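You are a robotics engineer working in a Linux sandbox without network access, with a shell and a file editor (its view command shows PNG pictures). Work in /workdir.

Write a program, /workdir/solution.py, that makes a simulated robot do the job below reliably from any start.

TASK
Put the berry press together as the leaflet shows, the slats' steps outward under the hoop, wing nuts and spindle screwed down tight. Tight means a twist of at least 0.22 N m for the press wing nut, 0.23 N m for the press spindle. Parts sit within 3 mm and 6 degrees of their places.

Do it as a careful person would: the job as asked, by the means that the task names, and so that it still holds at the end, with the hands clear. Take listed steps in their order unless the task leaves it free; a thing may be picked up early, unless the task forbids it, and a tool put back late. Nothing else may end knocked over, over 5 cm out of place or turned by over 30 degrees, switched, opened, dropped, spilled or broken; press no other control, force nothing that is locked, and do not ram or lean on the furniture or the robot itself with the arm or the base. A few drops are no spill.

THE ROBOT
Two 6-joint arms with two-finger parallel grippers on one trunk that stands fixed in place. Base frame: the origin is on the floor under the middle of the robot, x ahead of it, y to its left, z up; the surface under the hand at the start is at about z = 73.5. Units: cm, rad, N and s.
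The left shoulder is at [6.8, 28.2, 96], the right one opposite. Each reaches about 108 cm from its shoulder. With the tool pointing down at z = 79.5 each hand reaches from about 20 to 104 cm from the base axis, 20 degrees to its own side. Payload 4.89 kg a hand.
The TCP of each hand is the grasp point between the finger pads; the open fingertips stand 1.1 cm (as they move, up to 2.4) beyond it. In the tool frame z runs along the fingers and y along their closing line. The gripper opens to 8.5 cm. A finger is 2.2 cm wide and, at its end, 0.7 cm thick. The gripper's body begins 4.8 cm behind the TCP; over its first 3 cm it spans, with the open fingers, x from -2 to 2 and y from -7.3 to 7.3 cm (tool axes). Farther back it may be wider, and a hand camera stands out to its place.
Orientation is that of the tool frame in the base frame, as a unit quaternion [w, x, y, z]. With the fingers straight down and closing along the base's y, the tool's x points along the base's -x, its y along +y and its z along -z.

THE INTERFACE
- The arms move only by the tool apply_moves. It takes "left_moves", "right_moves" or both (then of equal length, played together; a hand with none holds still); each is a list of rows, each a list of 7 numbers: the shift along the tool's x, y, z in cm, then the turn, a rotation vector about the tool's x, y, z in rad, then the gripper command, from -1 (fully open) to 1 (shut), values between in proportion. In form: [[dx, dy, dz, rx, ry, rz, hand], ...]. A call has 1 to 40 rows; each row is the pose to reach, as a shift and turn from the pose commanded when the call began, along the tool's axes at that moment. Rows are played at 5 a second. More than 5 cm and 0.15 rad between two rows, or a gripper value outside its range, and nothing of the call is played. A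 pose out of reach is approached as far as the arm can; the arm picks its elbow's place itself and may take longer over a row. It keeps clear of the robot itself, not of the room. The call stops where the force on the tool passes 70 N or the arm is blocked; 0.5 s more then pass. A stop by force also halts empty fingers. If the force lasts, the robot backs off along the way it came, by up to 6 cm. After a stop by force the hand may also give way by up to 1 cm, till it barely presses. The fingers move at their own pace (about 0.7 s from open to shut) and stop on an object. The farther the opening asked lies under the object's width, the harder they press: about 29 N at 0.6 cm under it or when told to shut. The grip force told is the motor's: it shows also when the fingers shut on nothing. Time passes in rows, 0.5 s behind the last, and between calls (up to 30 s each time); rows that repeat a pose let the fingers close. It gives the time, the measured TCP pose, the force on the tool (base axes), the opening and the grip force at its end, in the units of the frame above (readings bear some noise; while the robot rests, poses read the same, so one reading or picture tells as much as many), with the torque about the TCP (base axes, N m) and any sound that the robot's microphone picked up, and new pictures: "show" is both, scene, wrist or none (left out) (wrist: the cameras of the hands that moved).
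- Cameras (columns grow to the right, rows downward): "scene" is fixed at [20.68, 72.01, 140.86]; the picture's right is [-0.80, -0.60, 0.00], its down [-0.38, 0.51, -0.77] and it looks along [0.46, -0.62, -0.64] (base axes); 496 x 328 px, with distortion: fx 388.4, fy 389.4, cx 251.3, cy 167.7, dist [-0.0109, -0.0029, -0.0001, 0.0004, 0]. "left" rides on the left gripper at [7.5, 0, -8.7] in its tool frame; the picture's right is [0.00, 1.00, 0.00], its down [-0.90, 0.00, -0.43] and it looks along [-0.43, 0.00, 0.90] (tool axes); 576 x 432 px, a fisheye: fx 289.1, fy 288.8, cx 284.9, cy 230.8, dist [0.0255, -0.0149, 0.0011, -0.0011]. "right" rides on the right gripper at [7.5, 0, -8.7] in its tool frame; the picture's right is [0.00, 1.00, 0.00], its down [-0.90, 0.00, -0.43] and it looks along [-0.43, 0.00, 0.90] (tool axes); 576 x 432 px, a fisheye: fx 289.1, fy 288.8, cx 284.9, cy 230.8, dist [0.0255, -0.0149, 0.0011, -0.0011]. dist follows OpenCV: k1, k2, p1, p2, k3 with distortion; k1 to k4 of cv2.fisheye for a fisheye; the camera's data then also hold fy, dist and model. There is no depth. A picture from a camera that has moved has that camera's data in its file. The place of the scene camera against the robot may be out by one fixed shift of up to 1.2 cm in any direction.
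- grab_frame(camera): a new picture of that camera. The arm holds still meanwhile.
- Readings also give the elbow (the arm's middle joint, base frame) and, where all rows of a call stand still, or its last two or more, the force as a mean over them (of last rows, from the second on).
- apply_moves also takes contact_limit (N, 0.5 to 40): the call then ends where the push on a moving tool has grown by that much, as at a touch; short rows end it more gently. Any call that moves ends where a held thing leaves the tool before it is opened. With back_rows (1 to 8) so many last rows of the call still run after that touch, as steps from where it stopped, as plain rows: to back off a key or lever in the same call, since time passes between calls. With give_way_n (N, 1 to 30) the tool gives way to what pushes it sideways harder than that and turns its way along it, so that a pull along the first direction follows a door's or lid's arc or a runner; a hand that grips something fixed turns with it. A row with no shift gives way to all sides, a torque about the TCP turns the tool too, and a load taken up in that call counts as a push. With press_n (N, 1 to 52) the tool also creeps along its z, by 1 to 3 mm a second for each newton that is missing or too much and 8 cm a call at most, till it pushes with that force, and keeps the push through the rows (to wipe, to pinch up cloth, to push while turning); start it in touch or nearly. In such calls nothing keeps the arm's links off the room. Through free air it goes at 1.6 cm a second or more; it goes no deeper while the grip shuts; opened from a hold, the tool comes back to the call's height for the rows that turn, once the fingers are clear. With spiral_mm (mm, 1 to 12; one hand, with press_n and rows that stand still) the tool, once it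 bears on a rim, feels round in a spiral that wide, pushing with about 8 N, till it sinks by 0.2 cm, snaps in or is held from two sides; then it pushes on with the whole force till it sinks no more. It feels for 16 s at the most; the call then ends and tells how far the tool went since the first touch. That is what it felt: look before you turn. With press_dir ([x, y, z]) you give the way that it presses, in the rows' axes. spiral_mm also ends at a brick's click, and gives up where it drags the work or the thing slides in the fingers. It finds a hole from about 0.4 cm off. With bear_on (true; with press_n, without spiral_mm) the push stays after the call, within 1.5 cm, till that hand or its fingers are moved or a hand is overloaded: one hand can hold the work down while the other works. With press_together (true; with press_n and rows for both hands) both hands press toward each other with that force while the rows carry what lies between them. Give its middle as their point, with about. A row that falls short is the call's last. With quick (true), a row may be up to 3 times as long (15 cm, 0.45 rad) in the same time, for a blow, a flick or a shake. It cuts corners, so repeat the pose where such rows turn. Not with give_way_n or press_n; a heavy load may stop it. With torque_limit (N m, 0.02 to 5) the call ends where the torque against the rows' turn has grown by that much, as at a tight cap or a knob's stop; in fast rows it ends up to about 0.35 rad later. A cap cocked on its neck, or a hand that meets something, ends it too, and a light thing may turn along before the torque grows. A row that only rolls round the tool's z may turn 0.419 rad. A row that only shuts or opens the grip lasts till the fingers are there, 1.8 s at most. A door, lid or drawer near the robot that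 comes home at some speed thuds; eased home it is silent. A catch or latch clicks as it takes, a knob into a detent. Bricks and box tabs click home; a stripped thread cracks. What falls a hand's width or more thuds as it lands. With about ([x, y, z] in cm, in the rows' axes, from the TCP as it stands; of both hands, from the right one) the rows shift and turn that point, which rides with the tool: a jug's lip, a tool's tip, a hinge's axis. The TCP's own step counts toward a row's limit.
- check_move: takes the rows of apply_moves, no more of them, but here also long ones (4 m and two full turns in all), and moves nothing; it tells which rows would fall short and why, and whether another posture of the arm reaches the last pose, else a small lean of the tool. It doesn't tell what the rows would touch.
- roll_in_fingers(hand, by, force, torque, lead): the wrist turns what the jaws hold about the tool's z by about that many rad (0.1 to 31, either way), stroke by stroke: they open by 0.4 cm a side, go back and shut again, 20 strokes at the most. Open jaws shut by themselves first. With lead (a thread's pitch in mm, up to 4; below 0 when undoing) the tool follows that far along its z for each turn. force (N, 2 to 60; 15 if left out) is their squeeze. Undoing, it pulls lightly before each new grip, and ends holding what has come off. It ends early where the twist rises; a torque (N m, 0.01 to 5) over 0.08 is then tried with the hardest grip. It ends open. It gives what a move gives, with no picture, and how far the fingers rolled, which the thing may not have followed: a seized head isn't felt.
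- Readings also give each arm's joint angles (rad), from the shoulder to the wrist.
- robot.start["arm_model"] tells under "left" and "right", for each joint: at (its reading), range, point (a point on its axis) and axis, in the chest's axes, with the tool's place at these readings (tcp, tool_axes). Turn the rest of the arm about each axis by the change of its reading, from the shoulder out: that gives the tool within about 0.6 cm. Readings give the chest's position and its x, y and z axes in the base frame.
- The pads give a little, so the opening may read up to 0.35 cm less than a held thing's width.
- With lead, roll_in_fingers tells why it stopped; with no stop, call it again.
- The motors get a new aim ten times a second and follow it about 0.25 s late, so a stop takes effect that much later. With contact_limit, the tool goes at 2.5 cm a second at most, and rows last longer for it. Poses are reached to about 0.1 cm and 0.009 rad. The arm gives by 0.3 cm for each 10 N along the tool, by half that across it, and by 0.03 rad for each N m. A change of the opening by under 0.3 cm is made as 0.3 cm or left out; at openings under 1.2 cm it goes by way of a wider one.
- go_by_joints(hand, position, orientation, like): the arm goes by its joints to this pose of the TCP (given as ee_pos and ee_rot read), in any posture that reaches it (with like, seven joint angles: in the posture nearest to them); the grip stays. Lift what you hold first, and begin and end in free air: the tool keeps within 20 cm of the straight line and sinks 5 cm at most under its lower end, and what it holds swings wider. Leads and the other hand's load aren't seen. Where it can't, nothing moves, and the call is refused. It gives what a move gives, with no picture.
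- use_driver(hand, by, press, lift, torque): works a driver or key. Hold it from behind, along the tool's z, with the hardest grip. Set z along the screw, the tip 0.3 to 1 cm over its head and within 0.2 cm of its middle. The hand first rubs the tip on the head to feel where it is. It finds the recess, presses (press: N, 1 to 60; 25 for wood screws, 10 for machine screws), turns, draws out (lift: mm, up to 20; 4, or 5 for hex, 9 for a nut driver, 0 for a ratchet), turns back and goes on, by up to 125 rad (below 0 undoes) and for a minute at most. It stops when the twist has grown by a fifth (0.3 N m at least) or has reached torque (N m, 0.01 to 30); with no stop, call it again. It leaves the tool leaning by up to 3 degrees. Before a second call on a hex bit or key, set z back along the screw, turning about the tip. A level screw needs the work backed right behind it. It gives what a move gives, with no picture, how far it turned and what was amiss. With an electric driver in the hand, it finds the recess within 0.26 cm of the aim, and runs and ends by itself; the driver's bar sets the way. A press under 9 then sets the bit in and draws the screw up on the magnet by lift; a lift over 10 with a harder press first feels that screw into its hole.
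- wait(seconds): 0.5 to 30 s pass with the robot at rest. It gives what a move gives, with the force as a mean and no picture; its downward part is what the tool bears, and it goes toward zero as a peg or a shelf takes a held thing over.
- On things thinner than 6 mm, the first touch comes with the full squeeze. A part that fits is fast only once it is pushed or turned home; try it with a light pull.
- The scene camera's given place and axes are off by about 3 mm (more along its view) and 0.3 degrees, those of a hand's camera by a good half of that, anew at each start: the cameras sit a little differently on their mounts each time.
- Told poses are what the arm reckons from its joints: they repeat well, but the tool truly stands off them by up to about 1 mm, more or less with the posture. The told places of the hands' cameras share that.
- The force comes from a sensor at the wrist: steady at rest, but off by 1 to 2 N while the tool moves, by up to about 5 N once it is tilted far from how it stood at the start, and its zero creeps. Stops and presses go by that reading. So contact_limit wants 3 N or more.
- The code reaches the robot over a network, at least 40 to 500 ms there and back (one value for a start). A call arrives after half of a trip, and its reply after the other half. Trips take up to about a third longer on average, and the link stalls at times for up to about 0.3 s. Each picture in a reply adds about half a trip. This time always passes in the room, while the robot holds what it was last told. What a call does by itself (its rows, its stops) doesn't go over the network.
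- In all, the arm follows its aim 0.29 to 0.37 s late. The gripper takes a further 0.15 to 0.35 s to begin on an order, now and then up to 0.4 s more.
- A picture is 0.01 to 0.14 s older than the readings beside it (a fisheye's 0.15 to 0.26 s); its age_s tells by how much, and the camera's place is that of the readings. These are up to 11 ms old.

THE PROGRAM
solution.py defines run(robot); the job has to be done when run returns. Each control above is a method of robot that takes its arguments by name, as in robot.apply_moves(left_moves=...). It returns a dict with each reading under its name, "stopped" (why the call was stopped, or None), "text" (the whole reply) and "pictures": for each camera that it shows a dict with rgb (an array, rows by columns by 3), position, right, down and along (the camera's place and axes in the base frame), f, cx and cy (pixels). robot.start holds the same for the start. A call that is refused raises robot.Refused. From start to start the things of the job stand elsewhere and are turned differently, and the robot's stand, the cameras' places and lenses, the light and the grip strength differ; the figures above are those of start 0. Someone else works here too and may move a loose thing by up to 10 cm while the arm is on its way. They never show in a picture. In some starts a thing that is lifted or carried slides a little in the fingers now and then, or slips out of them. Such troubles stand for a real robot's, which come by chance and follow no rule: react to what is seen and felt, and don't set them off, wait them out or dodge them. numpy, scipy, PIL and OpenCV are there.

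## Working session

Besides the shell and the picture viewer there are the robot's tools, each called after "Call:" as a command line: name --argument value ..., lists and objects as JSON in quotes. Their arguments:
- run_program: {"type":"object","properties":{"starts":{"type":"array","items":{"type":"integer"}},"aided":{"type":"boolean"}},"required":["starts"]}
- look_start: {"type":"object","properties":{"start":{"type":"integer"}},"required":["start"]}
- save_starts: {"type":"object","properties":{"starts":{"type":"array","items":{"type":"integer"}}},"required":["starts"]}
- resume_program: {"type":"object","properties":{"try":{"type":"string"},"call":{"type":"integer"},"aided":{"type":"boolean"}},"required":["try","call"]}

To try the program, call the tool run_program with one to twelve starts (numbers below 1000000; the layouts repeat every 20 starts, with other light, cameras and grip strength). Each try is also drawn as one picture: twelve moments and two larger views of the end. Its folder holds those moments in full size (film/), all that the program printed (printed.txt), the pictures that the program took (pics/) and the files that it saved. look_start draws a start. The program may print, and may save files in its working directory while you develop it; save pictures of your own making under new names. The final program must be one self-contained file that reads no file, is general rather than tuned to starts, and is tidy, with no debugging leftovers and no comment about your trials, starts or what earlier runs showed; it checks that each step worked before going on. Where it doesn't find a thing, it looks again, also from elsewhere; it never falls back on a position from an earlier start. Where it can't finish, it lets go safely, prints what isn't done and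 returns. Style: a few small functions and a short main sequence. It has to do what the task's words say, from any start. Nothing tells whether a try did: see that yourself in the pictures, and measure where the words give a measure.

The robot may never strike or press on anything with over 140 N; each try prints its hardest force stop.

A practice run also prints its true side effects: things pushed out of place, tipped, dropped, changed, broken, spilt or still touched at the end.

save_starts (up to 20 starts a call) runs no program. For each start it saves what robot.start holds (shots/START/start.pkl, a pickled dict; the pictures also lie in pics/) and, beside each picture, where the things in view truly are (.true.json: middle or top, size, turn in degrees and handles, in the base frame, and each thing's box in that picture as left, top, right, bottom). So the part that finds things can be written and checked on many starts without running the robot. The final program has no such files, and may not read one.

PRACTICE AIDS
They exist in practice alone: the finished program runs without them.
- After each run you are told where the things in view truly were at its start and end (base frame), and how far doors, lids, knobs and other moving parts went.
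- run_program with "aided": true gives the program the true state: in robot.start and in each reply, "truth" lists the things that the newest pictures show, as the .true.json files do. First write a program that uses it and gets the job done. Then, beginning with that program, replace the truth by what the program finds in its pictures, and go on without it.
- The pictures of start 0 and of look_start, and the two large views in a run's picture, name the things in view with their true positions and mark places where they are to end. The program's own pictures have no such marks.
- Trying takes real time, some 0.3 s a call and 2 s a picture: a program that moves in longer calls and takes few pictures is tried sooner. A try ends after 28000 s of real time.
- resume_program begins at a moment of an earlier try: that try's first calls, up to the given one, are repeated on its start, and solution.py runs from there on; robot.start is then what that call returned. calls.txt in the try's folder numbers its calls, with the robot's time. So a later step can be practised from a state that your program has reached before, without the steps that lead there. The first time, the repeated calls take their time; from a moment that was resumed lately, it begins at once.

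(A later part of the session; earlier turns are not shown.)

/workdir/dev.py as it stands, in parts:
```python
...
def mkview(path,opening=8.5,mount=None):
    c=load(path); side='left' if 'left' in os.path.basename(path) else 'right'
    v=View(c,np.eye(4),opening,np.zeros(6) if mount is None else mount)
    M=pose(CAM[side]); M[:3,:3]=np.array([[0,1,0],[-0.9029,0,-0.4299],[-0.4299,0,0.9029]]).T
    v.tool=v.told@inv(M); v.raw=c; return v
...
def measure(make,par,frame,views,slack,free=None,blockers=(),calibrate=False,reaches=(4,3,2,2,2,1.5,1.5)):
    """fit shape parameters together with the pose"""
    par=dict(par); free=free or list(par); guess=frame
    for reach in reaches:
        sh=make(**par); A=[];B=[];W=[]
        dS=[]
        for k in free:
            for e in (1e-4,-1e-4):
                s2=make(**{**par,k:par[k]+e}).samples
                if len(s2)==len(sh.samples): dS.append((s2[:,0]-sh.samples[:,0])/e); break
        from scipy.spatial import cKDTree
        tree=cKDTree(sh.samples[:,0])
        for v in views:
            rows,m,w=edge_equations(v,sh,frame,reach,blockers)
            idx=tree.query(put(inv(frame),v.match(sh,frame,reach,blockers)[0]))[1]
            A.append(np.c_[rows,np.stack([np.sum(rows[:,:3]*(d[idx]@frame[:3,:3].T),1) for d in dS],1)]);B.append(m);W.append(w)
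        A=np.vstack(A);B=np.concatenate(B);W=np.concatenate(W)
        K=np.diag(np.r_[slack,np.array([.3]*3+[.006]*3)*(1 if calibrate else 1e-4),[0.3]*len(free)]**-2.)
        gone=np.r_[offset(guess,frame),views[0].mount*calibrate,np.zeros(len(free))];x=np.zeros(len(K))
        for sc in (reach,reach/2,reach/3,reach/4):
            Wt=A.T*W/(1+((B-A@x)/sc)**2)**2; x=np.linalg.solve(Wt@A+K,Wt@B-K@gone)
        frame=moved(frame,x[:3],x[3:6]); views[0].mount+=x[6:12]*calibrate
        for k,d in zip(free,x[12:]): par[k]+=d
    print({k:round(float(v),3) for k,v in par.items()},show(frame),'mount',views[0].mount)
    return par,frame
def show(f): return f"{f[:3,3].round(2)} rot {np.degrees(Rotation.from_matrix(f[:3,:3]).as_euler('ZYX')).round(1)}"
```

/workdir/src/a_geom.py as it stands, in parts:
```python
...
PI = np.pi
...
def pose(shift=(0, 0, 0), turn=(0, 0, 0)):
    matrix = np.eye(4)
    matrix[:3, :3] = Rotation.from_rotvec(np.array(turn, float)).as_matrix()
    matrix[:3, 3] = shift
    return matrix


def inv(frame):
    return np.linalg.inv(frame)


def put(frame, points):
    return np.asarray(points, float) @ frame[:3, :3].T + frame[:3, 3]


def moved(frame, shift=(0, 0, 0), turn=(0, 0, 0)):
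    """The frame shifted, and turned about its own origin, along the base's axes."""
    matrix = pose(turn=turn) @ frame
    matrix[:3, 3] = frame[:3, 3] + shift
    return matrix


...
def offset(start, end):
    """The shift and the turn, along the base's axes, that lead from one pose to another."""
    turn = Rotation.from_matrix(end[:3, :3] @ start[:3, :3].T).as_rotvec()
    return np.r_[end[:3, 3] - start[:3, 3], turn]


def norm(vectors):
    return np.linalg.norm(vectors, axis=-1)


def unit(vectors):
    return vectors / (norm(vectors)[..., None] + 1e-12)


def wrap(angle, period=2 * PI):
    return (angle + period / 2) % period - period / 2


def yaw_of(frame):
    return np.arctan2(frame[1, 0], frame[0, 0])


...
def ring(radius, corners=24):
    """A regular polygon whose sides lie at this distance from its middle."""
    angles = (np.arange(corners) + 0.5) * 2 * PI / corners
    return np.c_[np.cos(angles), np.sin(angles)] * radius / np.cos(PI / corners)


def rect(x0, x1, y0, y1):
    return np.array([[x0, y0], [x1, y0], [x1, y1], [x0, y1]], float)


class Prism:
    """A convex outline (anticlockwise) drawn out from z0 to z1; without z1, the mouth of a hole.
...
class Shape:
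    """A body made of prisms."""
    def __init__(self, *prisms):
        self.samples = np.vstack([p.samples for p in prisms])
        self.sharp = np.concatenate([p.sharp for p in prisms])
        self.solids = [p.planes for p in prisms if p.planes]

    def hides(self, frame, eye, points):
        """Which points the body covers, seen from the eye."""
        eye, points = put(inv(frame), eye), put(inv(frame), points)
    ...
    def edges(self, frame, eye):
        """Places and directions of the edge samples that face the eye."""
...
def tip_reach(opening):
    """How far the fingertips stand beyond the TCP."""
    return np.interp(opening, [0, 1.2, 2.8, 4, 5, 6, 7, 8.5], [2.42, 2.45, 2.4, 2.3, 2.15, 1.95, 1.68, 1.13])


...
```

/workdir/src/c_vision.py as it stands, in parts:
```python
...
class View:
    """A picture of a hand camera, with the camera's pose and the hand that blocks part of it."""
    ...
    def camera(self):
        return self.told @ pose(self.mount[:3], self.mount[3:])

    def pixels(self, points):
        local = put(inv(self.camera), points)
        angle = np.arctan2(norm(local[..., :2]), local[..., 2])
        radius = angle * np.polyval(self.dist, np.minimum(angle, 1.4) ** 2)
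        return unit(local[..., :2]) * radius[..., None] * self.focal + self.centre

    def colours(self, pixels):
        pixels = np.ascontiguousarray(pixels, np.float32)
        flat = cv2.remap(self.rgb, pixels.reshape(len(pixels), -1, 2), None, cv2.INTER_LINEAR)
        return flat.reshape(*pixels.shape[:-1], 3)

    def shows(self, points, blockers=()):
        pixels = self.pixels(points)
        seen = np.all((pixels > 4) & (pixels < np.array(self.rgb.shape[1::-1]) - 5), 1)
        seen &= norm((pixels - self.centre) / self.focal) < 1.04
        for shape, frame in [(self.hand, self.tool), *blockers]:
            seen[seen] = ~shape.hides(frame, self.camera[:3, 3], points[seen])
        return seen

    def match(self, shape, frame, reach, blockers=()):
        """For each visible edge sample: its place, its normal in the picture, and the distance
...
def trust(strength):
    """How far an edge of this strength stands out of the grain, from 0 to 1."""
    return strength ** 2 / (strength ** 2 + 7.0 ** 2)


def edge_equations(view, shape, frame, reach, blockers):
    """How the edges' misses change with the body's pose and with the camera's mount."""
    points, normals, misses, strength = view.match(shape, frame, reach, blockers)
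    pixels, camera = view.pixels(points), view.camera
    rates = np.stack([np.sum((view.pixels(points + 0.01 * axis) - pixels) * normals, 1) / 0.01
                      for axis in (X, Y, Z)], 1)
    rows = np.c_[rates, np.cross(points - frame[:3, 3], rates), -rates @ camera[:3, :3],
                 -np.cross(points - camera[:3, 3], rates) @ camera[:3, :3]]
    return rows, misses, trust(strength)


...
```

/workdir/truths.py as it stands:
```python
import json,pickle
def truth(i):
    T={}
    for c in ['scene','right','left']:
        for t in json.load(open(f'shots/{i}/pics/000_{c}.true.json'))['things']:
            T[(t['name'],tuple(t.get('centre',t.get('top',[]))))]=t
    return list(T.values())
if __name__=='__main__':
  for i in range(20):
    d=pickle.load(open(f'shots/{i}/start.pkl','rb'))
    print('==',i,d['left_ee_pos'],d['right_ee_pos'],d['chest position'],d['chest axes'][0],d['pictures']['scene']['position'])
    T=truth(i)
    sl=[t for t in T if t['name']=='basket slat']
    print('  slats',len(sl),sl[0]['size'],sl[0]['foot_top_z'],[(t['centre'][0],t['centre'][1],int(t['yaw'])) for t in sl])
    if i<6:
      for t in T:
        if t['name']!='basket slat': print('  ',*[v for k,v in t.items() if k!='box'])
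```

View /tmp/m.png

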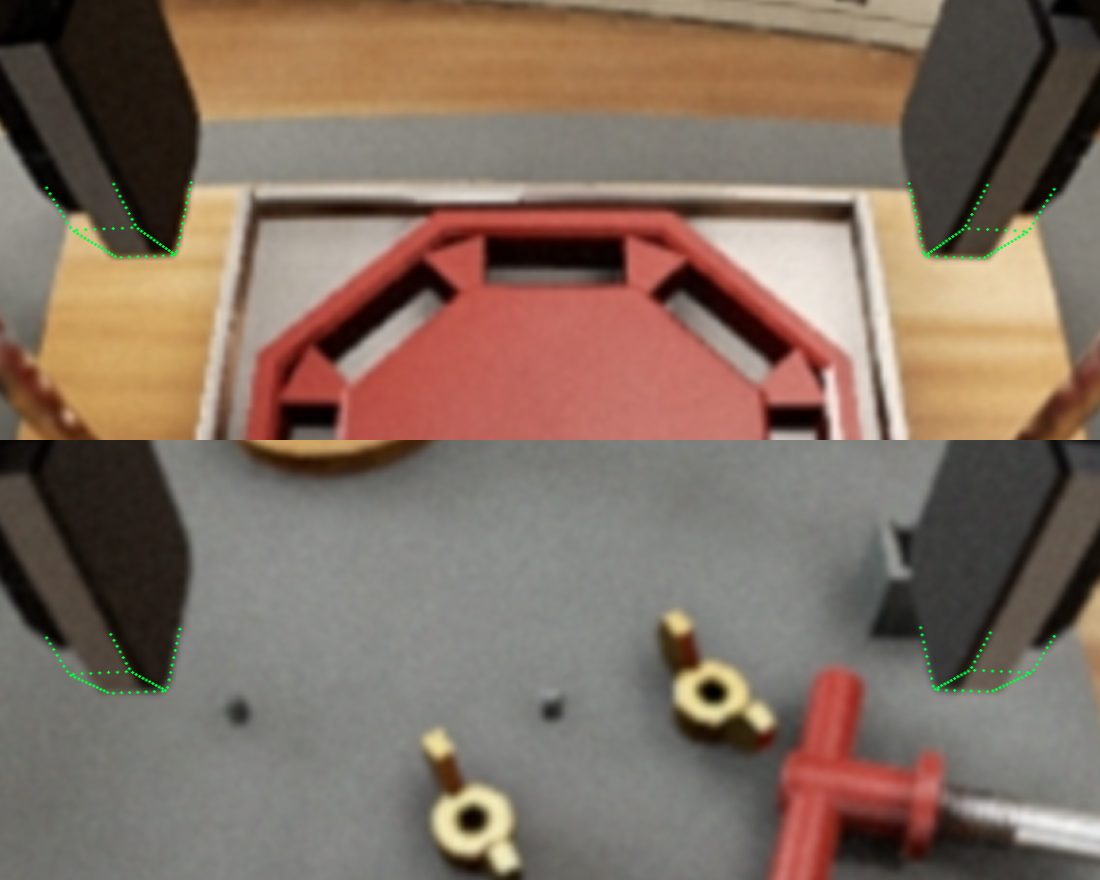

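```bash
cd /workdir; cat > /tmp/t.py <<'E'
from dev import *
import inspect
D=lambda f:{k:v.default for k,v in inspect.signature(f).parameters.items()}
ml=np.array([-0.021,-0.246,-0.249,-0.002,0.002,-0.001]); mr=np.array([ 0.19,-0.011,-0.133,-0.003,-0.001,0.002])
for n,side,op,m in ((19,'left',8.5,ml),(5,'left',8.5,ml),(43,'left',2.83,ml),(48,'left',1.23,ml),(105,'right',8.5,mr),(90,'right',8.5,mr)):
    v=mkview(f'runs/003_start0/pics/{n:03d}_{side}.png',op,m); v.hand=Shape(Prism(rect(-2,2,-9,9),-8,tip_reach(op)-3.9))
    def pads(w=op/2,t=.7,b=1.1):
        tip=tip_reach(op)
        return Shape(*[Prism(rect(-b,b,w,w+t),tip-3.75,tip,pose(turn=Z*j*PI),gap=.1) for j in (0,1)])
    fr,s=fit(pads(),v.tool,[v],[.3,.3,.3,1e-4,1e-4,1e-4])
    import io,contextlib
    with contextlib.redirect_stdout(io.StringIO()): p,fr=measure(pads,D(pads),fr,[v],[.3,.3,.3,1e-4,1e-4,1e-4],free=['t','b'])
    print(p,show(inv(v.tool)@fr),round(s,2))
E
python3 - < /tmp/t.py
cat > src/b_parts.py <<'E'
# ---------------------------------------------------------------- the kit

def red(rgb):
    return np.clip(((rgb[..., 0] - rgb[..., 1]) - 1.6 * (rgb[..., 1] - rgb[..., 2])) / (rgb[..., 0] + 15) * 6, 0, 1)


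def yellow(rgb):
    return np.clip((rgb[..., 1] - rgb[..., 2]) / (rgb[..., 1] + 15) * 6 + np.maximum(rgb[..., 0] - 200, 0) / 40, 0, 1)


def black(rgb):
    return np.clip((95 - rgb.max(-1)) / 45, 0, 1)


def grips(point, width, headings, pitches=(0,), cost=0.0):
    """Ways to hold a part: the tool's pose in the part's frame, the part's width there, a cost.
    The point lies 0.9 cm behind the fingertips; the tool's x and the camera lie toward the heading."""
    return [(pose(point, Z * heading) @ pose(turn=Y * pitch) @ pose(turn=X * PI) @ pose(Z * (0.9 - tip_reach(width))),
             width, cost + 4 * abs(pitch)) for heading in headings for pitch in pitches]


def around(count):
    return [pose(turn=Z * k * 2 * PI / count) for k in range(count)]


class Part:
    """A kind of part. Its frame has its origin at its foot, with z up when it is in its place.

    spots are points on it with their colours; rests are the ways it can lie on the mat; turns tells
    in how many turns about z it looks alike; a loose one may lie aslant.
    """

    def __init__(self, name, prisms, spots, turns, holds=(), rests=(np.eye(4),), loose=False):
        self.name, self.shape, self.spots, self.turns = name, Shape(*prisms), spots, turns
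        self.holds, self.rests = holds, rests
        self.slack = [1, 1, 0.6, 0.15, 0.15, 0.3] if loose else [1, 1, 0.03, 0.005, 0.005, 0.3]


def base_prisms():
    floor = Prism(ring(5.78, 8), 2.7, 4.05)
    floor.planes = Prism(ring(5.78, 8), 2.5, 3.88).planes
    slots = [Prism(rect(4.05, 5.23, -1.455, 1.455), 3.9, frame=turn) for turn in around(8)]
    rods = [Prism(ring(0.37, 16), 2.5, 16.15, turn @ pose(Y * 8.8)) for turn in around(2)]
    return [Prism(rect(-7.76, 7.76, -11.42, 11.42), 0, 2.5, gap=0.6), floor, *slots, *rods,
            Prism(rect(-10, -6.8, -1.1, 1.1), 2.5, 3.2, gap=0.6)]


UPRIGHT = pose(turn=X * PI / 2)
SIDE = np.tan(PI / 8)

BASE = Part("base", base_prisms(), [([x, y, 4], red) for x in (-2.5, 0, 2.5) for y in (-2.5, 0, 2.5)], 2)
SLAT = Part("slat",
            [Prism(rect(-0.55, 0.55, 0, 6.97), -1.4, 1.4, UPRIGHT, 0.15),
             Prism([[-0.55, 6.9], [0.25, 6.9], [0.25, 7.9], [-0.07, 8.5], [-0.55, 8.5]], -1.4, 1.4, UPRIGHT, 0.15)],
            [([-0.3, y, z], yellow) for y in (-1, 0, 1) for z in (8.4, 4)], 1,
            grips([0, 0, 6.6], 1.1, (PI / 2, -PI / 2), (0, 0.3))
            + grips([-0.1, 0, 6.9], 2.8, (0, PI), (0, 0.3, 0.8, -0.8), 0.7))
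HOOP = Part("hoop",
            [Prism([[4.97, -4.97 * SIDE], [5.4, -5.4 * SIDE], [5.4, 5.4 * SIDE], [4.97, 4.97 * SIDE]], 0, 1.35, turn)
             for turn in around(8)] + [Prism(rect(5.2, 7.98, -0.6, 0.6), 0.08, 1.3, turn) for turn in around(2)],
            [(put(turn, [5.18, 0, 1.2]), black) for turn in around(8)] + [([x, 0, 1.2], black) for x in (-7, 7)], 2,
            grips([6.9, 0, 1.05], 1.2, (PI,)) + grips([6.9, 0, 1.05], 1.2, (0,), cost=3), [pose(Z * 0.55)], True)
PLUNGER = Part("plunger", [Prism(ring(3.8, 48), 0, 1.05), Prism(ring(1.05), 1, 6.15)],
               [([0, 0, 6], red), ([0, 0, 3], red)], 12, grips([0, 0, 5.0], 2.1, (0,), (0, 0.3)))
PILLAR = Part("pillar", [Prism(ring(1.07), 0, 10), Prism(ring(0.42, 16), 10)],
              [([0, 0, z], red) for z in (1, 3, 5, 7)], 12, grips([0, 0, 8.2], 2.15, (0,), (0, 0.3, 0.8, -0.8)))
BEAM = Part("beam",
            [Prism(rect(-11, 11, -1.7, 1.7), 0, 1.97, gap=0.5), Prism(ring(1.47), 1.9, 2.8), Prism(ring(0.745), 2.8),
             *[Prism(ring(0.465, 16), 1.97, frame=turn @ pose(X * 8.8)) for turn in around(2)]],
            [([x, 0, 2], yellow) for x in (-6, -3, 3, 6)] + [([x, 0, 2], black) for x in (-8.8, 0, 8.8)], 2,
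            grips([0, 0, 1.1], 3.4, (0,)) + grips([0, 0, 1.4], 3.4, (0,), (0.35,)), [pose(Z * 0.7)], True)
NUT = Part("wing nut",
           [Prism(ring(0.88), 0, 1.08), Prism(ring(0.39, 16), 1.08),
            *[Prism([[0.8, 0.35], [1.85, 0.8], [2.08, 1.4], [1.88, 2.1], [1.3, 2.1], [0.75, 1.05]], -0.23, 0.23,
                    turn @ UPRIGHT, 0.15) for turn in around(2)]],
           [([0, 0, 1], black)] + [([x, y, 1], yellow) for x, y in ((0, 0.65), (0, -0.65), (1.4, 0), (-1.4, 0))], 2,
           grips([0, 0, 1.1], 1.8, (0,)))
SPINDLE = Part("spindle",
               [Prism(ring(0.5), 0, 2.8), Prism(ring(0.67), 2.78, 4.85), Prism(ring(1.25), 4.76, 5.3),
                Prism(ring(0.8), 5.2, 8.2), Prism(ring(0.53), -3.42, 3.42, pose(Z * 7.4, Y * PI / 2), 0.2)],
               [([x, 0, 7.4], red) for x in (-2.8, -1.5, 0, 1.5, 2.8)] + [([0, 0, z], red) for z in (5, 6)], 2,
               [], [pose([0, 6, 1.95], X * 1.707)], True)
CUP = Part("spindle's cup", [Prism(rect(-1.1, 1.1, -1.1, 1.1), 0, 3), Prism(rect(-0.62, 0.62, -0.62, 0.62), 3, gap=0.15)],
           [([0, 0, 3], black)], 4)


E
cat > src/d_find.py <<'E'
CELL = 0.2


def top_map(view, corner, size, z):
    """The view laid out on a level plane: colours, edge directions (as doubled angles), visibility."""
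    x, y = np.mgrid[:size[0], :size[1]] * CELL
    points = np.stack([x + corner[0], y + corner[1], np.full(size, z)], -1)
    rgb = view.colours(view.pixels(points))
    coarse = points[::4, ::4]
    seen = view.shows(coarse.reshape(-1, 3)).reshape(coarse.shape[:2]).astype(np.float32)
    dx, dy = np.gradient(rgb, axis=(0, 1))
    lines = np.stack([(dy * dy - dx * dx).sum(-1), -2 * (dx * dy).sum(-1)], -1)
    lines = cv2.GaussianBlur(lines / (norm(lines)[..., None] + 14 ** 2), (0, 0), 0.7)
    return rgb, lines.astype(np.float32), cv2.resize(seen, size[::-1])


def gathered(image, points, weights):
    """At each cell, the weighted mean of the image over a pattern of points round that cell."""
    cells = np.round(points[:, :2] / CELL).astype(int)
    half = np.abs(cells).max(0)
    kernel = np.zeros(2 * half + 1, np.float32)
    np.add.at(kernel, tuple((cells + half).T), weights)
    return cv2.filter2D(image, -1, kernel, borderType=cv2.BORDER_CONSTANT)


def likely_poses(part, rest, views, middle, extent, count):
    """Where, within the extent round the middle, the part's outline from above and its colours show best."""
    corner, size = middle[:2] - extent, tuple(int(2 * e / CELL) for e in extent)
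    points, directions = part.shape.edges(rest, np.array([0.01, 0.02, 500]))
    spots = put(rest, [spot for spot, _ in part.spots])
    heights = np.r_[points[:, 2], spots[:, 2]]
    layers = np.round((heights - heights.max()) / 0.9)
    lines, paints = {}, {}
    for layer in set(layers):
        maps = [top_map(view, corner, size, middle[2] + heights[layers == layer].mean()) for view in views]
        cover = np.maximum(sum(seen for _, _, seen in maps), 1)
        lines[layer] = sum(found * (seen / cover)[..., None] for _, found, seen in maps)
        for colour in {colour for _, colour in part.spots}:
            paints[layer, colour] = sum(colour(rgb) * seen for rgb, _, seen in maps) / cover
    best, best_yaw = np.zeros(size, np.float32), np.zeros(size)
    for yaw in np.arange(0, 2 * PI / part.turns, min(0.26, 0.7 / norm(points[:, :2]).max())):
        turn, outline, paint = pose(turn=Z * yaw), 0, 0
        doubled = (put(turn, directions) @ [1, 1j, 0]) ** 2 / len(points)
        for layer in set(layers[:len(points)]):
            chosen = layers[:len(points)] == layer
            for k, weights in enumerate((doubled.real, doubled.imag)):
                outline += gathered(lines[layer][..., k], put(turn, points[chosen]), weights[chosen])
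        for spot, layer, (_, colour) in zip(put(turn, spots), layers[len(points):], part.spots):
            paint += np.roll(paints[layer, colour], -np.round(spot[:2] / CELL).astype(int), (0, 1))
        score = outline * (paint / len(spots)) ** 2
        best_yaw[score > best] = yaw
        best = np.maximum(best, score)
    peaks = np.argwhere((best == cv2.dilate(best, np.ones((5, 5)))) & (best > 0.03))
    peaks = peaks[np.argsort(-best[tuple(peaks.T)])[:count]]
    return [pose([*(corner + peak * CELL), middle[2]], Z * best_yaw[tuple(peak)]) @ rest for peak in peaks]


def colour_share(part, frame, views, blockers=()):
    """The share of the part's visible spots that have their colour."""
    spots, shares = put(frame, [spot for spot, _ in part.spots]), []
    for view in views:
        found = zip(part.spots, view.colours(view.pixels(spots)), view.shows(spots, blockers))
        shares += [colour(rgb) for (_, colour), rgb, seen in found if seen]
    return np.mean(shares) if shares else 0.0


def detect(part, views, middle, extent, count=1):
    """The best places for the part near the middle (a point on the mat), as (score, pose), best first."""
    found = []
    for rest in part.rests:
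        for guess in likely_poses(part, rest, views, middle, extent, 5 + 3 * count):
            for flip in (0, PI):
                frame, score = fit(part.shape, moved(guess, turn=Z * flip), views, part.slack, reaches=(5, 4, 3, 2, 2))
                found.append((score * colour_share(part, frame, views), frame))
    kept, heart = [], part.shape.samples[:, 0].mean(0)
    for score, frame in sorted(found, key=lambda entry: -entry[0]):
        if all(norm(put(frame, heart) - put(other, heart)) > 2.2 for _, other in kept):
            kept.append((score, frame))
    return kept


E
cat > /tmp/t.py <<'E'
from dev import *
from truths import truth
for i in range(0,20):
    V=[mkview(f'shots/{i}/pics/000_{s}.png') for s in ('left','right')]
    b=[t for t in truth(i) if 'base' in t['name']][0]
    t=time.time(); o=''
    for v in V:
        r=detect(BASE,[v],np.array([67,0,74.4]),(25,28))
        o+=f" | {[round(float(s),2) for s,_ in r[:2]]} {(r[0][1][:2,3]-b['centre'][:2]-[1.1,0]).round(1)} {np.degrees(yaw_of(r[0][1])):.0f}"
    print(i,o,round(time.time()-t,1))
E
python3 - < /tmp/t.py
```

```text
{'w': 4.25, 't': np.float64(0.6580569601597833), 'b': np.float64(1.082621534922056)} [ 0.06 -0.03  0.08] rot [ 0. -0. -0.] 0.69
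{'w': 4.25, 't': np.float64(0.6564619451333157), 'b': np.float64(1.1918136554382088)} [-0.04 -0.03  0.1 ] rot [ 0. -0. -0.] 0.68
{'w': 1.415, 't': np.float64(0.6743484598848725), 'b': np.float64(1.1750524643726332)} [-0.08 -0.03 -0.14] rot [ 0. -0.  0.] 0.8
{'w': 0.615, 't': np.float64(0.6844416765571318), 'b': np.float64(1.1537944628021757)} [-0.14 -0.03 -0.02] rot [-0. -0. -0.] 0.76
{'w': 4.25, 't': np.float64(0.6693183256005389), 'b': np.float64(1.0745244971694925)} [ 0.05  0.   -0.04] rot [ 0. -0. -0.] 0.63
{'w': 4.25, 't': np.float64(0.6679567703890384), 'b': np.float64(1.076562610129518)} [ 0.05  0.   -0.04] rot [ 0. -0. -0.] 0.62
0  | [0.76, 0.44] [ 0.1 -0.1] -0 | [0.7, 0.34] [-0.1 -0.3] -0 12.3
1  | [0.73, 0.3] [ 0.1 -0.4] -0 | [0.64, 0.26] [-0.4 -0.4] -0 12.1
2  | [0.64, 0.36] [ 0.2 -0.3] -1 | [0.77, 0.35] [-0.3 -0.4] 179 12.3
3  | [0.65, 0.37] [-0.1  0. ] 0 | [0.78, 0.33] [-0.3 -0.2] 0 12.2
4  | [0.74, 0.28] [-0. -0.] -0 | [0.73, 0.24] [-0.1 -0.5] 180 12.6
5  | [0.73, 0.36] [-0.  -0.1] -0 | [0.49, 0.32] [-0.6 -0.6] -3 12.0
6  | [0.76, 0.38] [ 0.1 -0.3] -1 | [0.73, 0.3] [-0.1 -0.3] -1 12.1
7  | [0.81, 0.4] [-0.1 -0.2] 0 | [0.63, 0.33] [-0.1 -0.6] -0 12.0
8  | [0.76, 0.43] [-0.1 -0.1] -0 | [0.76, 0.38] [-0.2 -0.3] -180 11.6
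9  | [0.79, 0.37] [-0.  -0.1] -1 | [0.68, 0.33] [-0.1 -0.5] -1 11.4
10  | [0.77, 0.47] [-0.1 -0.2] 1 | [0.5, 0.31] [-0.9 -0.5] 179 11.8
11  | [0.69, 0.41] [ 0.1 -0.4] 180 | [0.76, 0.38] [-0.4 -0.4] 180 11.9
12  | [0.76, 0.36] [-0.3  0.1] -0 | [0.73, 0.29] [-0.4 -0.3] -0 12.0
13  | [0.7, 0.36] [ 0.  -0.2] -0 | [0.78, 0.4] [0.3 0.1] 0 11.8Traceback (most recent call last):
  File "<stdin>", line 9, in <module>
IndexError: list index out of range
```

```bash
cd /workdir; python3 - <<'E'
import re
s=open('src/c_vision.py').read()
i=s.index('def edge_equations')
s=s[:i]+'''def edge_equations(view, shape, frame, pivot, reach, blockers=()):
    """How the edges' misses change as the body moves about the pivot, and as the camera moves."""
    points, normals, misses, strength = view.match(shape, frame, reach, blockers)
    pixels, columns = view.pixels(points), []
    rates = np.stack([np.sum((view.pixels(points + 0.01 * axis) - pixels) * normals, 1) / 0.01
                      for axis in (X, Y, Z)], 1)
    for axes, sign in ((pivot, 1), (view.camera, -1)):
        columns += [sign * rates @ axes[:3, :3], sign * np.cross(points - axes[:3, 3], rates) @ axes[:3, :3]]
    return np.hstack(columns), misses, trust(strength)


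def robust_step(equations, state, slack, reach):
    """A least-squares step that ignores stray edges; also gives the share of edges that agree."""
    rows, misses, weights = (np.concatenate(column) for column in zip(*equations))
    rows, step, stiffness = rows[:, :len(state)], np.zeros(len(state)), np.diag(4 / np.square(slack))
    for scale in (reach, reach / 2, reach / 3, reach / 4):
        weighted = rows.T * weights / (1 + ((misses - rows @ step) / scale) ** 2) ** 2
        step = np.linalg.solve(weighted @ rows + stiffness, weighted @ misses - stiffness @ state)
    agreeing = weights * np.exp(-((misses - rows @ step) / 1.2) ** 2)
    return state + step, agreeing.sum() / (len(agreeing) + 5)


def fit(shape, guess, views, slack, blockers=(), reaches=(7, 5, 3, 2, 2), pivot=None):
    """Moves a model from the guess onto its edges in the views; gives the pose and a score.
    slack tells how far it may be shifted along, and turned about, each axis of the pivot."""
    if pivot is None:
        pivot = pose(put(guess, shape.heart))
    frame, state = guess, np.zeros(6)
    for reach in reaches:
        equations = [edge_equations(view, shape, frame, pivot @ pose(state[:3]), reach, blockers) for view in views]
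        state, score = robust_step(equations, state, slack, reach)
        frame = pivot @ pose(state[:3], state[3:]) @ inv(pivot) @ guess
    return frame, score


def fit_mount(views, guess):
    """Finds how the camera sits on the hand, from views of the base and of the open finger pads."""
    pads = Shape(*[Prism(rect(-1.12, 1.12, 4.25, 4.915), tip_reach(8.5) - 3.75, tip_reach(8.5), turn, 0.1)
                   for turn in around(2)])
    frame, state = guess, np.r_[np.zeros(6), views[0].mount]
    for reach in (10, 8, 6, 4, 3, 2, 2):
        equations = [edge_equations(view, BASE.shape, frame, frame, reach) for view in views]
        for view in views if reach < 6 else ():
            rows, misses, weights = edge_equations(view, pads, view.tool, view.tool, 2 * reach)
            equations.append((rows * np.repeat([0, 1], 6), misses, weights / 4))
        state, score = robust_step(equations, state, [2, 2, 2, 1e-4, 1e-4, 0.3] + [0.3] * 3 + [0.005] * 3, reach)
        frame, views[0].mount[:] = guess @ pose(state[:3], state[3:6]), state[6:]
    return frame, score


'''
open('src/c_vision.py','w').write(s)
s=open('src/a_geom.py').read()
s=s.replace("""        self.solids = [p.planes for p in prisms if p.planes]
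""","""        self.solids = [p.planes for p in prisms if p.planes]
        self.points = self.samples[:, 0]
        self.heart = (self.points.min(0) + self.points.max(0)) / 2
""")
open('src/a_geom.py','w').write(s)
s=open('src/d_find.py').read()
s=s.replace("part.shape.samples[:, 0].mean(0)","part.shape.heart").replace("for flip in (0, PI):","for flip in (0, PI) if part is SLAT else (0,):")
open('src/d_find.py','w').write(s)
s=open('dev.py').read()
s=s.replace("edge_equations(v,sh,frame,reach,blockers)","edge_equations(v,sh,frame,pose(frame[:3,3]),reach,blockers)")
open('dev.py','w').write(s)
E
cat > src/e_arm.py <<'E'
# ---------------------------------------------------------------- the arms

OPEN = 8.5
DOWN = pose(turn=Y * PI)
FULL_STRETCH, FULL_ROLL = 80.8, 2.95


class Arm:
    """One arm with its gripper and camera. aim is the pose last commanded, tool the one measured."""

    def __init__(self, robot, side):
        self.robot, self.side = robot, side
        model = robot.start["arm_model"][side]
        points = np.array(model["point"])
        self.shoulder = points[0] + robot.start["chest position"]
        self.sidestep = (model["tcp"] - points[0]) @ model["axis"][1]
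        self.mount, self.width = np.zeros(6), OPEN
        self.read(robot.start)
        self.aim = self.tool

    def read(self, reply):
        w, *xyz = reply[f"{self.side}_ee_rot"]
        self.tool = pose(reply[f"{self.side}_ee_pos"], Rotation.from_quat([*xyz, w]).as_rotvec())
        self.opening = reply[f"{self.side}_opening"]
        self.force = np.array(reply[f"{self.side}_contact_force"])
        self.moment = np.array(reply[f"{self.side}_moment"])

    def posture(self, position, axis):
        """The axis of the wrist's middle joint, and how far the arm is stretched."""
        wrist = position - 24.2 * axis - self.shoulder
        heading = np.arctan2(wrist[1], wrist[0]) - np.arcsin(np.clip(self.sidestep / norm(wrist[:2]), -1, 1))
        across = np.array([-np.sin(heading), np.cos(heading), 0])
        ahead = unit(np.cross(axis, across))
        return ahead, norm(wrist - 10 * ahead - self.sidestep * across)

    def stretch(self, tool):
        return self.posture(tool[:3, 3], tool[:3, 2])[1]

    def roll(self, tool):
        """The last joint's angle at this pose."""
        ahead = self.posture(tool[:3, 3], tool[:3, 2])[0]
        return np.arctan2(-tool[:3, 1] @ ahead, -tool[:3, 0] @ ahead)

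    def rolled(self, position, axis, roll):
        """The tool's pose with this place and direction, and the last joint at this angle."""
        ahead, tool = self.posture(position, axis)[0], pose(position)
        tool[:3, :3] = np.array([-ahead, np.cross(ahead, axis), axis]).T
        return tool @ pose(turn=-Z * roll)

    def line(self, start, end, pace=4.5):
        """Poses along a straight line, near enough for rows; the last joint stays within its range."""
        a, b = (np.r_[tool[:3, 3], tool[:3, 2], self.roll(tool)] for tool in (start, end))
        count = 1
        while True:
            path = [self.rolled(v[:3], unit(v[3:6]), v[6]) for v in np.linspace(a, b, count + 1)]
            steps = np.array([offset(*pair) for pair in zip(path, path[1:])])
            excess = max(norm(steps[:, :3]).max() / pace, norm(steps[:, 3:]).max() / 0.145)
            if excess <= 1:
                return path[1:]
            count = int(count * excess) + 1

    def play(self, path, **limits):
        """Moves along the poses; gives why the move was stopped, or None."""
        for first in range(0, len(path), 40):
            piece, hand = path[first:first + 40], 1 - 2 * self.width / OPEN
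            rows = [[*map(float, offset(np.eye(4), inv(self.aim) @ tool)), float(hand)] for tool in piece]
            reply = self.robot.apply_moves(**{f"{self.side}_moves": rows}, **limits)
            self.read(reply)
            lag = offset(self.tool, piece[-1])
            arrived = not reply["stopped"] and "press_n" not in limits and norm(lag[:3]) < 0.6
            self.aim = piece[-1] if arrived else self.tool
            if reply["stopped"]:
                return reply["stopped"]
        return None

    def move(self, *goals, pace=4.5, settle=0, **limits):
        """Goes to each goal in turn, in straight lines."""
        path = [self.aim]
        for goal in goals:
            path += self.line(path[-1], goal, pace) + [goal]
        return self.play(path[1:-1] + path[-1:] * settle, **limits)

    def grip(self, width):
        if abs(width - self.width) > 0.05:
            self.width = float(np.clip(width, 0, OPEN))
            self.play([self.aim] * 3)

    def look(self):
        picture = self.robot.grab_frame(camera=self.side)["pictures"][self.side]
        return View(picture, self.tool, self.opening, self.mount)


E
cat > /tmp/main.py <<'E'
def run(robot):
    import pickle, time
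    np.set_printoptions(precision=3,suppress=True,linewidth=200)
    arms=[Arm(robot,s) for s in ('left','right')]
    views=[View(robot.start['pictures'][a.side],a.tool,a.opening,a.mount) for a in arms]
    t=time.process_time()
    s,base=detect(BASE,views,np.array([67,0,74.4]),(22,25))[0]
    base=pose(base[:3,3],Z*wrap(yaw_of(base),PI))
    park=lambda a:a.move(pose(a.shoulder*[0,1.1,1]+[46,0,10])@DOWN)
    park(arms[1]); out={}
    for a,sg in zip(arms,(1,-1)):
        V=[]
        for roll in (-2.3,-0.75,2.3,0.75):
            p=base[:3,3]+Z*22
            tool=a.rolled(p,-Z,roll)
            while a.stretch(tool)>77: tool=a.rolled(tool[:3,3]+unit((a.shoulder-p)*[1,1,0]),-Z,roll)
            a.move(tool,settle=1); V.append(a.look())
        b,s=fit_mount(V,base)
        out[a.side]=(a.mount.copy(),b,s,[offset(b,fit(BASE.shape,b,[v],BASE.slack,reaches=(3,2,2))[0]) for v in V],offset(a.aim,a.tool))
        for x,y in (((-6,22),(-3,36)) if sg>0 else ((-8,-18),(-3,-33))):
            a.move(base@pose([x,y,24])@DOWN,settle=1); a.look()
        park(a)
    pickle.dump(out,open('cal.pkl','wb'))
E
cat src/[a-z]_*.py /tmp/main.py > solution.py
```

```text
(no output)
```

Call:
run_program --starts '[1,4,8,13,14,19]'

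```text
start 1: the program ran to its end; ended at 56 s after 27 calls; force stops 0; side effects: none; picture: runs/004_start1/film.png
truly, at the start (base frame, cm): berry press base middle [66.4, 6.5, 82.5], turned -90.0 degrees; basket slat middle [67.5, 46.0, 78.6], turned 180.0 degrees; basket slat middle [67.5, 39.2, 78.6], turned 180.0 degrees; basket slat middle [67.5, 32.4, 78.6], turned 180.0 degrees; basket slat middle [67.5, 25.6, 78.6], turned 180.0 degrees; basket slat middle [75.0, 46.0, 78.6], turned 180.0 degrees; basket slat middle [75.0, 39.2, 78.6], turned 180.0 degrees; basket slat middle [75.0, 32.4, 78.6], turned 180.0 degrees; basket slat middle [75.0, 25.6, 78.6], turned 180.0 degrees; basket hoop middle [58.6, 35.7, 75.6], turned -14.0 degrees; pressing plunger middle [75.5, -11.5, 77.5], turned -16.0 degrees; press pillar middle [74.5, -25.5, 79.4], turned -90.0 degrees; press pillar middle [74.5, -32.5, 79.4], turned -90.0 degrees; press beam middle [49.1, -19.9, 76.5], turned 72.0 degrees; press wing nut middle [66.4, -12.8, 75.4], turned 32.0 degrees; press wing nut middle [56.8, -17.5, 75.4], turned 95.0 degrees
truly, at the end (base frame, cm): berry press base middle [66.4, 6.5, 82.5], turned -90.0 degrees; basket slat middle [67.5, 46.0, 78.6], turned 180.0 degrees; basket slat middle [67.5, 39.2, 78.6], turned 180.0 degrees; basket slat middle [67.5, 32.4, 78.6], turned 180.0 degrees; basket slat middle [67.5, 25.6, 78.6], turned 180.0 degrees; basket slat middle [75.0, 46.0, 78.6], turned 180.0 degrees; basket slat middle [75.0, 39.2, 78.6], turned 180.0 degrees; basket slat middle [75.0, 32.4, 78.6], turned 180.0 degrees; basket slat middle [75.0, 25.6, 78.6], turned 180.0 degrees; basket hoop middle [58.6, 35.7, 75.6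], turned -14.0 degrees; pressing plunger middle [75.5, -11.5, 77.5], turned -16.0 degrees; press pillar middle [74.5, -25.5, 79.4], turned -90.0 degrees; press pillar middle [74.5, -32.5, 79.4], turned -90.0 degrees; press beam middle [49.1, -19.9, 76.5], turned 72.0 degrees; press wing nut middle [66.4, -12.8, 75.4], turned 32.0 degrees; press wing nut middle [56.8, -17.5, 75.4], turned 95.0 degrees

start 4: the program ran to its end; ended at 53 s after 27 calls; force stops 0; side effects: none; picture: runs/004_start4/film.png
truly, at the start (base frame, cm): berry press base middle [61.4, -8.5, 82.5], turned -90.0 degrees; basket slat middle [62.5, 31.0, 78.6], turned 180.0 degrees; basket slat middle [62.5, 24.2, 78.6], turned 180.0 degrees; basket slat middle [62.5, 17.4, 78.6], turned 180.0 degrees; basket slat middle [62.5, 10.6, 78.6], turned 180.0 degrees; basket slat middle [70.0, 31.0, 78.6], turned 180.0 degrees; basket slat middle [70.0, 24.2, 78.6], turned 180.0 degrees; basket slat middle [70.0, 17.4, 78.6], turned 180.0 degrees; basket slat middle [70.0, 10.6, 78.6], turned 180.0 degrees; basket hoop middle [50.0, 20.5, 75.9], turned 0.0 degrees; pressing plunger middle [68.0, -31.0, 77.5], turned -90.0 degrees; press pillar middle [69.5, -40.5, 79.4], turned -90.0 degrees; press pillar middle [69.5, -47.5, 79.4], turned -90.0 degrees; press beam middle [44.0, -32.6, 76.5], turned 100.0 degrees; press wing nut middle [51.6, -42.8, 75.4], turned -103.0 degrees; press wing nut middle [51.9, -30.4, 75.4], turned -8.0 degrees
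truly, at the end (base frame, cm): berry press base middle [61.4, -8.5, 82.5], turned -90.0 degrees; basket slat middle [62.5, 31.0, 78.6], turned 180.0 degrees; basket slat middle [62.5, 24.2, 78.6], turned 180.0 degrees; basket slat middle [62.5, 17.4, 78.6], turned 180.0 degrees; basket slat middle [62.5, 10.6, 78.6], turned 180.0 degrees; basket slat middle [70.0, 31.0, 78.6], turned 180.0 degrees; basket slat middle [70.0, 24.2, 78.6], turned 180.0 degrees; basket slat middle [70.0, 17.4, 78.6], turned 180.0 degrees; basket slat middle [70.0, 10.6, 78.6], turned 180.0 degrees; basket hoop middle [50.0, 20.5, 75.9], turned 0.0 degrees; pressing plunger middle [68.0, -31.0, 77.5], turned -90.0 degrees; press pillar middle [69.5, -40.5, 79.4], turned -90.0 degrees; press pillar middle [69.5, -47.5, 79.4], turned -90.0 degrees; press beam middle [44.0, -32.6, 76.5], turned 100.0 degrees; press wing nut middle [51.6, -42.8, 75.4], turned -103.0 degrees; press wing nut middle [51.9, -30.4, 75.4], turned -8.0 degrees

start 8: the program ran to its end; ended at 57 s after 27 calls; force stops 0; side effects: none; picture: runs/004_start8/film.png
truly, at the start (base frame, cm): berry press base middle [76.4, 1.5, 82.5], turned -90.0 degrees; basket slat middle [77.5, 41.0, 78.6], turned 180.0 degrees; basket slat middle [77.5, 34.2, 78.6], turned 180.0 degrees; basket slat middle [77.5, 27.4, 78.6], turned 180.0 degrees; basket slat middle [77.5, 20.6, 78.6], turned 180.0 degrees; basket slat middle [85.0, 41.0, 78.6], turned 180.0 degrees; basket slat middle [85.0, 34.2, 78.6], turned 180.0 degrees; basket slat middle [85.0, 27.4, 78.6], turned 180.0 degrees; basket slat middle [85.0, 20.6, 78.6], turned 180.0 degrees; basket hoop middle [65.7, 32.8, 75.9], turned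 149.0 degrees; pressing plunger middle [83.0, -21.0, 77.5], turned -90.0 degrees; press pillar middle [84.5, -30.5, 79.4], turned -90.0 degrees; press pillar middle [84.5, -37.5, 79.4], turned -90.0 degrees; press beam middle [61.4, -31.2, 76.6], turned -69.0 degrees; press wing nut middle [72.1, -34.5, 75.4], turned -102.0 degrees; press wing nut middle [80.0, -35.1, 75.4], turned 82.0 degrees
truly, at the end (base frame, cm): berry press base middle [76.4, 1.5, 82.5], turned -90.0 degrees; basket slat middle [77.5, 41.0, 78.6], turned 180.0 degrees; basket slat middle [77.5, 34.2, 78.6], turned 180.0 degrees; basket slat middle [77.5, 27.4, 78.6], turned 180.0 degrees; basket slat middle [77.5, 20.6, 78.6], turned 180.0 degrees; basket slat middle [85.0, 41.0, 78.6], turned 180.0 degrees; basket slat middle [85.0, 34.2, 78.6], turned 180.0 degrees; basket slat middle [85.0, 27.4, 78.6], turned 180.0 degrees; basket slat middle [85.0, 20.6, 78.6], turned 180.0 degrees; basket hoop middle [65.7, 32.8, 75.9], turned 149.0 degrees; pressing plunger middle [83.0, -21.0, 77.5], turned -90.0 degrees; press pillar middle [84.5, -30.5, 79.4], turned -90.0 degrees; press pillar middle [84.5, -37.5, 79.4], turned -90.0 degrees; press beam middle [61.4, -31.2, 76.6], turned -69.0 degrees; press wing nut middle [72.1, -34.5, 75.4], turned -102.0 degrees; press wing nut middle [80.0, -35.1, 75.4], turned 82.0 degrees

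start 13: the program ran to its end; ended at 53 s after 27 calls; force stops 0; side effects: none; picture: runs/004_start13/film.png
truly, at the start (base frame, cm): berry press base middle [66.4, -8.5, 82.5], turned -90.0 degrees; basket slat middle [67.5, 31.0, 78.6], turned 180.0 degrees; basket slat middle [67.5, 24.2, 78.6], turned 180.0 degrees; basket slat middle [67.5, 17.4, 78.6], turned 180.0 degrees; basket slat middle [67.5, 10.6, 78.6], turned 180.0 degrees; basket slat middle [75.0, 31.0, 78.6], turned 180.0 degrees; basket slat middle [75.0, 24.2, 78.6], turned 180.0 degrees; basket slat middle [75.0, 17.4, 78.6], turned 180.0 degrees; basket slat middle [75.0, 10.6, 78.6], turned 180.0 degrees; basket hoop middle [55.0, 14.3, 75.6], turned -52.0 degrees; pressing plunger middle [48.1, -14.3, 77.5], turned -33.0 degrees; press pillar middle [74.5, -40.5, 79.4], turned -90.0 degrees; press pillar middle [74.5, -47.5, 79.4], turned -90.0 degrees; press beam middle [54.3, -48.1, 76.2], turned -91.0 degrees; press wing nut middle [63.9, -26.8, 75.4], turned -136.0 degrees; press wing nut middle [64.4, -38.9, 75.4], turned -24.0 degrees
truly, at the end (base frame, cm): berry press base middle [66.4, -8.5, 82.5], turned -90.0 degrees; basket slat middle [67.5, 31.0, 78.6], turned 180.0 degrees; basket slat middle [67.5, 24.2, 78.6], turned 180.0 degrees; basket slat middle [67.5, 17.4, 78.6], turned 180.0 degrees; basket slat middle [67.5, 10.6, 78.6], turned 180.0 degrees; basket slat middle [75.0, 31.0, 78.6], turned 180.0 degrees; basket slat middle [75.0, 24.2, 78.6], turned 180.0 degrees; basket slat middle [75.0, 17.4, 78.6], turned 180.0 degrees; basket slat middle [75.0, 10.6, 78.6], turned 180.0 degrees; basket hoop middle [55.0, 14.3, 75.6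], turned -52.0 degrees; pressing plunger middle [48.1, -14.3, 77.5], turned -33.0 degrees; press pillar middle [74.5, -40.5, 79.4], turned -90.0 degrees; press pillar middle [74.5, -47.5, 79.4], turned -90.0 degrees; press beam middle [54.3, -48.1, 76.2], turned -91.0 degrees; press wing nut middle [63.9, -26.8, 75.4], turned -136.0 degrees; press wing nut middle [64.4, -38.9, 75.4], turned -24.0 degrees

start 14: the program ran to its end; ended at 57 s after 27 calls; force stops 0; side effects: none; picture: runs/004_start14/film.png
truly, at the start (base frame, cm): berry press base middle [76.4, 11.5, 82.5], turned -90.0 degrees; basket slat middle [77.5, 51.0, 78.6], turned 180.0 degrees; basket slat middle [77.5, 44.2, 78.6], turned 180.0 degrees; basket slat middle [77.5, 37.4, 78.6], turned 180.0 degrees; basket slat middle [77.5, 30.6, 78.6], turned 180.0 degrees; basket slat middle [85.0, 51.0, 78.6], turned 180.0 degrees; basket slat middle [85.0, 44.2, 78.6], turned 180.0 degrees; basket slat middle [85.0, 37.4, 78.6], turned 180.0 degrees; basket slat middle [85.0, 30.6, 78.6], turned 180.0 degrees; basket hoop middle [65.0, 40.5, 75.9], turned 0.0 degrees; pressing plunger middle [82.5, -7.1, 77.5], turned 134.0 degrees; press pillar middle [84.5, -20.5, 79.4], turned -90.0 degrees; press pillar middle [84.5, -27.5, 79.4], turned -90.0 degrees; press beam middle [61.4, -12.9, 76.6], turned 100.0 degrees; press wing nut middle [69.5, -18.9, 75.4], turned 25.0 degrees; press wing nut middle [77.5, -19.9, 75.4], turned -112.0 degrees
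truly, at the end (base frame, cm): berry press base middle [76.4, 11.5, 82.5], turned -90.0 degrees; basket slat middle [77.5, 51.0, 78.6], turned 180.0 degrees; basket slat middle [77.5, 44.2, 78.6], turned 180.0 degrees; basket slat middle [77.5, 37.4, 78.6], turned 180.0 degrees; basket slat middle [77.5, 30.6, 78.6], turned 180.0 degrees; basket slat middle [85.0, 51.0, 78.6], turned 180.0 degrees; basket slat middle [85.0, 44.2, 78.6], turned 180.0 degrees; basket slat middle [85.0, 37.4, 78.6], turned 180.0 degrees; basket slat middle [85.0, 30.6, 78.6], turned 180.0 degrees; basket hoop middle [65.0, 40.5, 75.9], turned 0.0 degrees; pressing plunger middle [82.5, -7.1, 77.5], turned 134.0 degrees; press pillar middle [84.5, -20.5, 79.4], turned -90.0 degrees; press pillar middle [84.5, -27.5, 79.4], turned -90.0 degrees; press beam middle [61.4, -12.9, 76.6], turned 100.0 degrees; press wing nut middle [69.5, -18.9, 75.4], turned 25.0 degrees; press wing nut middle [77.5, -19.9, 75.4], turned -112.0 degrees

start 19: the program ran to its end; ended at 59 s after 27 calls; force stops 0; side effects: none; picture: runs/004_start19/film.png
truly, at the start (base frame, cm): berry press base middle [71.2, -9.8, 82.5], turned -92.0 degrees; basket slat middle [73.6, 29.7, 78.6], turned 178.0 degrees; basket slat middle [73.4, 22.9, 78.6], turned 178.0 degrees; basket slat middle [73.2, 16.1, 78.6], turned 178.0 degrees; basket slat middle [72.9, 9.3, 78.6], turned 178.0 degrees; basket slat middle [81.1, 29.4, 78.6], turned 178.0 degrees; basket slat middle [80.9, 22.6, 78.6], turned 178.0 degrees; basket slat middle [80.7, 15.8, 78.6], turned 178.0 degrees; basket slat middle [80.4, 9.0, 78.6], turned 178.0 degrees; basket hoop middle [61.0, 12.2, 75.6], turned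 111.0 degrees; pressing plunger middle [53.4, -16.7, 77.5], turned -145.0 degrees; press pillar middle [78.2, -42.0, 79.4], turned -92.0 degrees; press pillar middle [78.0, -49.0, 79.4], turned -92.0 degrees; press beam middle [56.6, -42.1, 76.6], turned -84.0 degrees; press wing nut middle [74.4, -27.0, 75.4], turned 86.0 degrees; press wing nut middle [69.0, -36.8, 75.4], turned -130.0 degrees
truly, at the end (base frame, cm): berry press base middle [71.2, -9.8, 82.5], turned -92.0 degrees; basket slat middle [73.6, 29.7, 78.6], turned 178.0 degrees; basket slat middle [73.4, 22.9, 78.6], turned 178.0 degrees; basket slat middle [73.2, 16.1, 78.6], turned 178.0 degrees; basket slat middle [72.9, 9.3, 78.6], turned 178.0 degrees; basket slat middle [81.1, 29.4, 78.6], turned 178.0 degrees; basket slat middle [80.9, 22.6, 78.6], turned 178.0 degrees; basket slat middle [80.7, 15.8, 78.6], turned 178.0 degrees; basket slat middle [80.4, 9.0, 78.6], turned 178.0 degrees; basket hoop middle [61.0, 12.2, 75.6], turned 111.0 degrees; pressing plunger middle [53.4, -16.7, 77.5], turned -145.0 degrees; press pillar middle [78.2, -42.0, 79.4], turned -92.0 degrees; press pillar middle [78.0, -49.0, 79.4], turned -92.0 degrees; press beam middle [56.6, -42.1, 76.6], turned -84.0 degrees; press wing nut middle [74.4, -27.0, 75.4], turned 86.0 degrees; press wing nut middle [69.0, -36.8, 75.4], turned -130.0 degrees
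```

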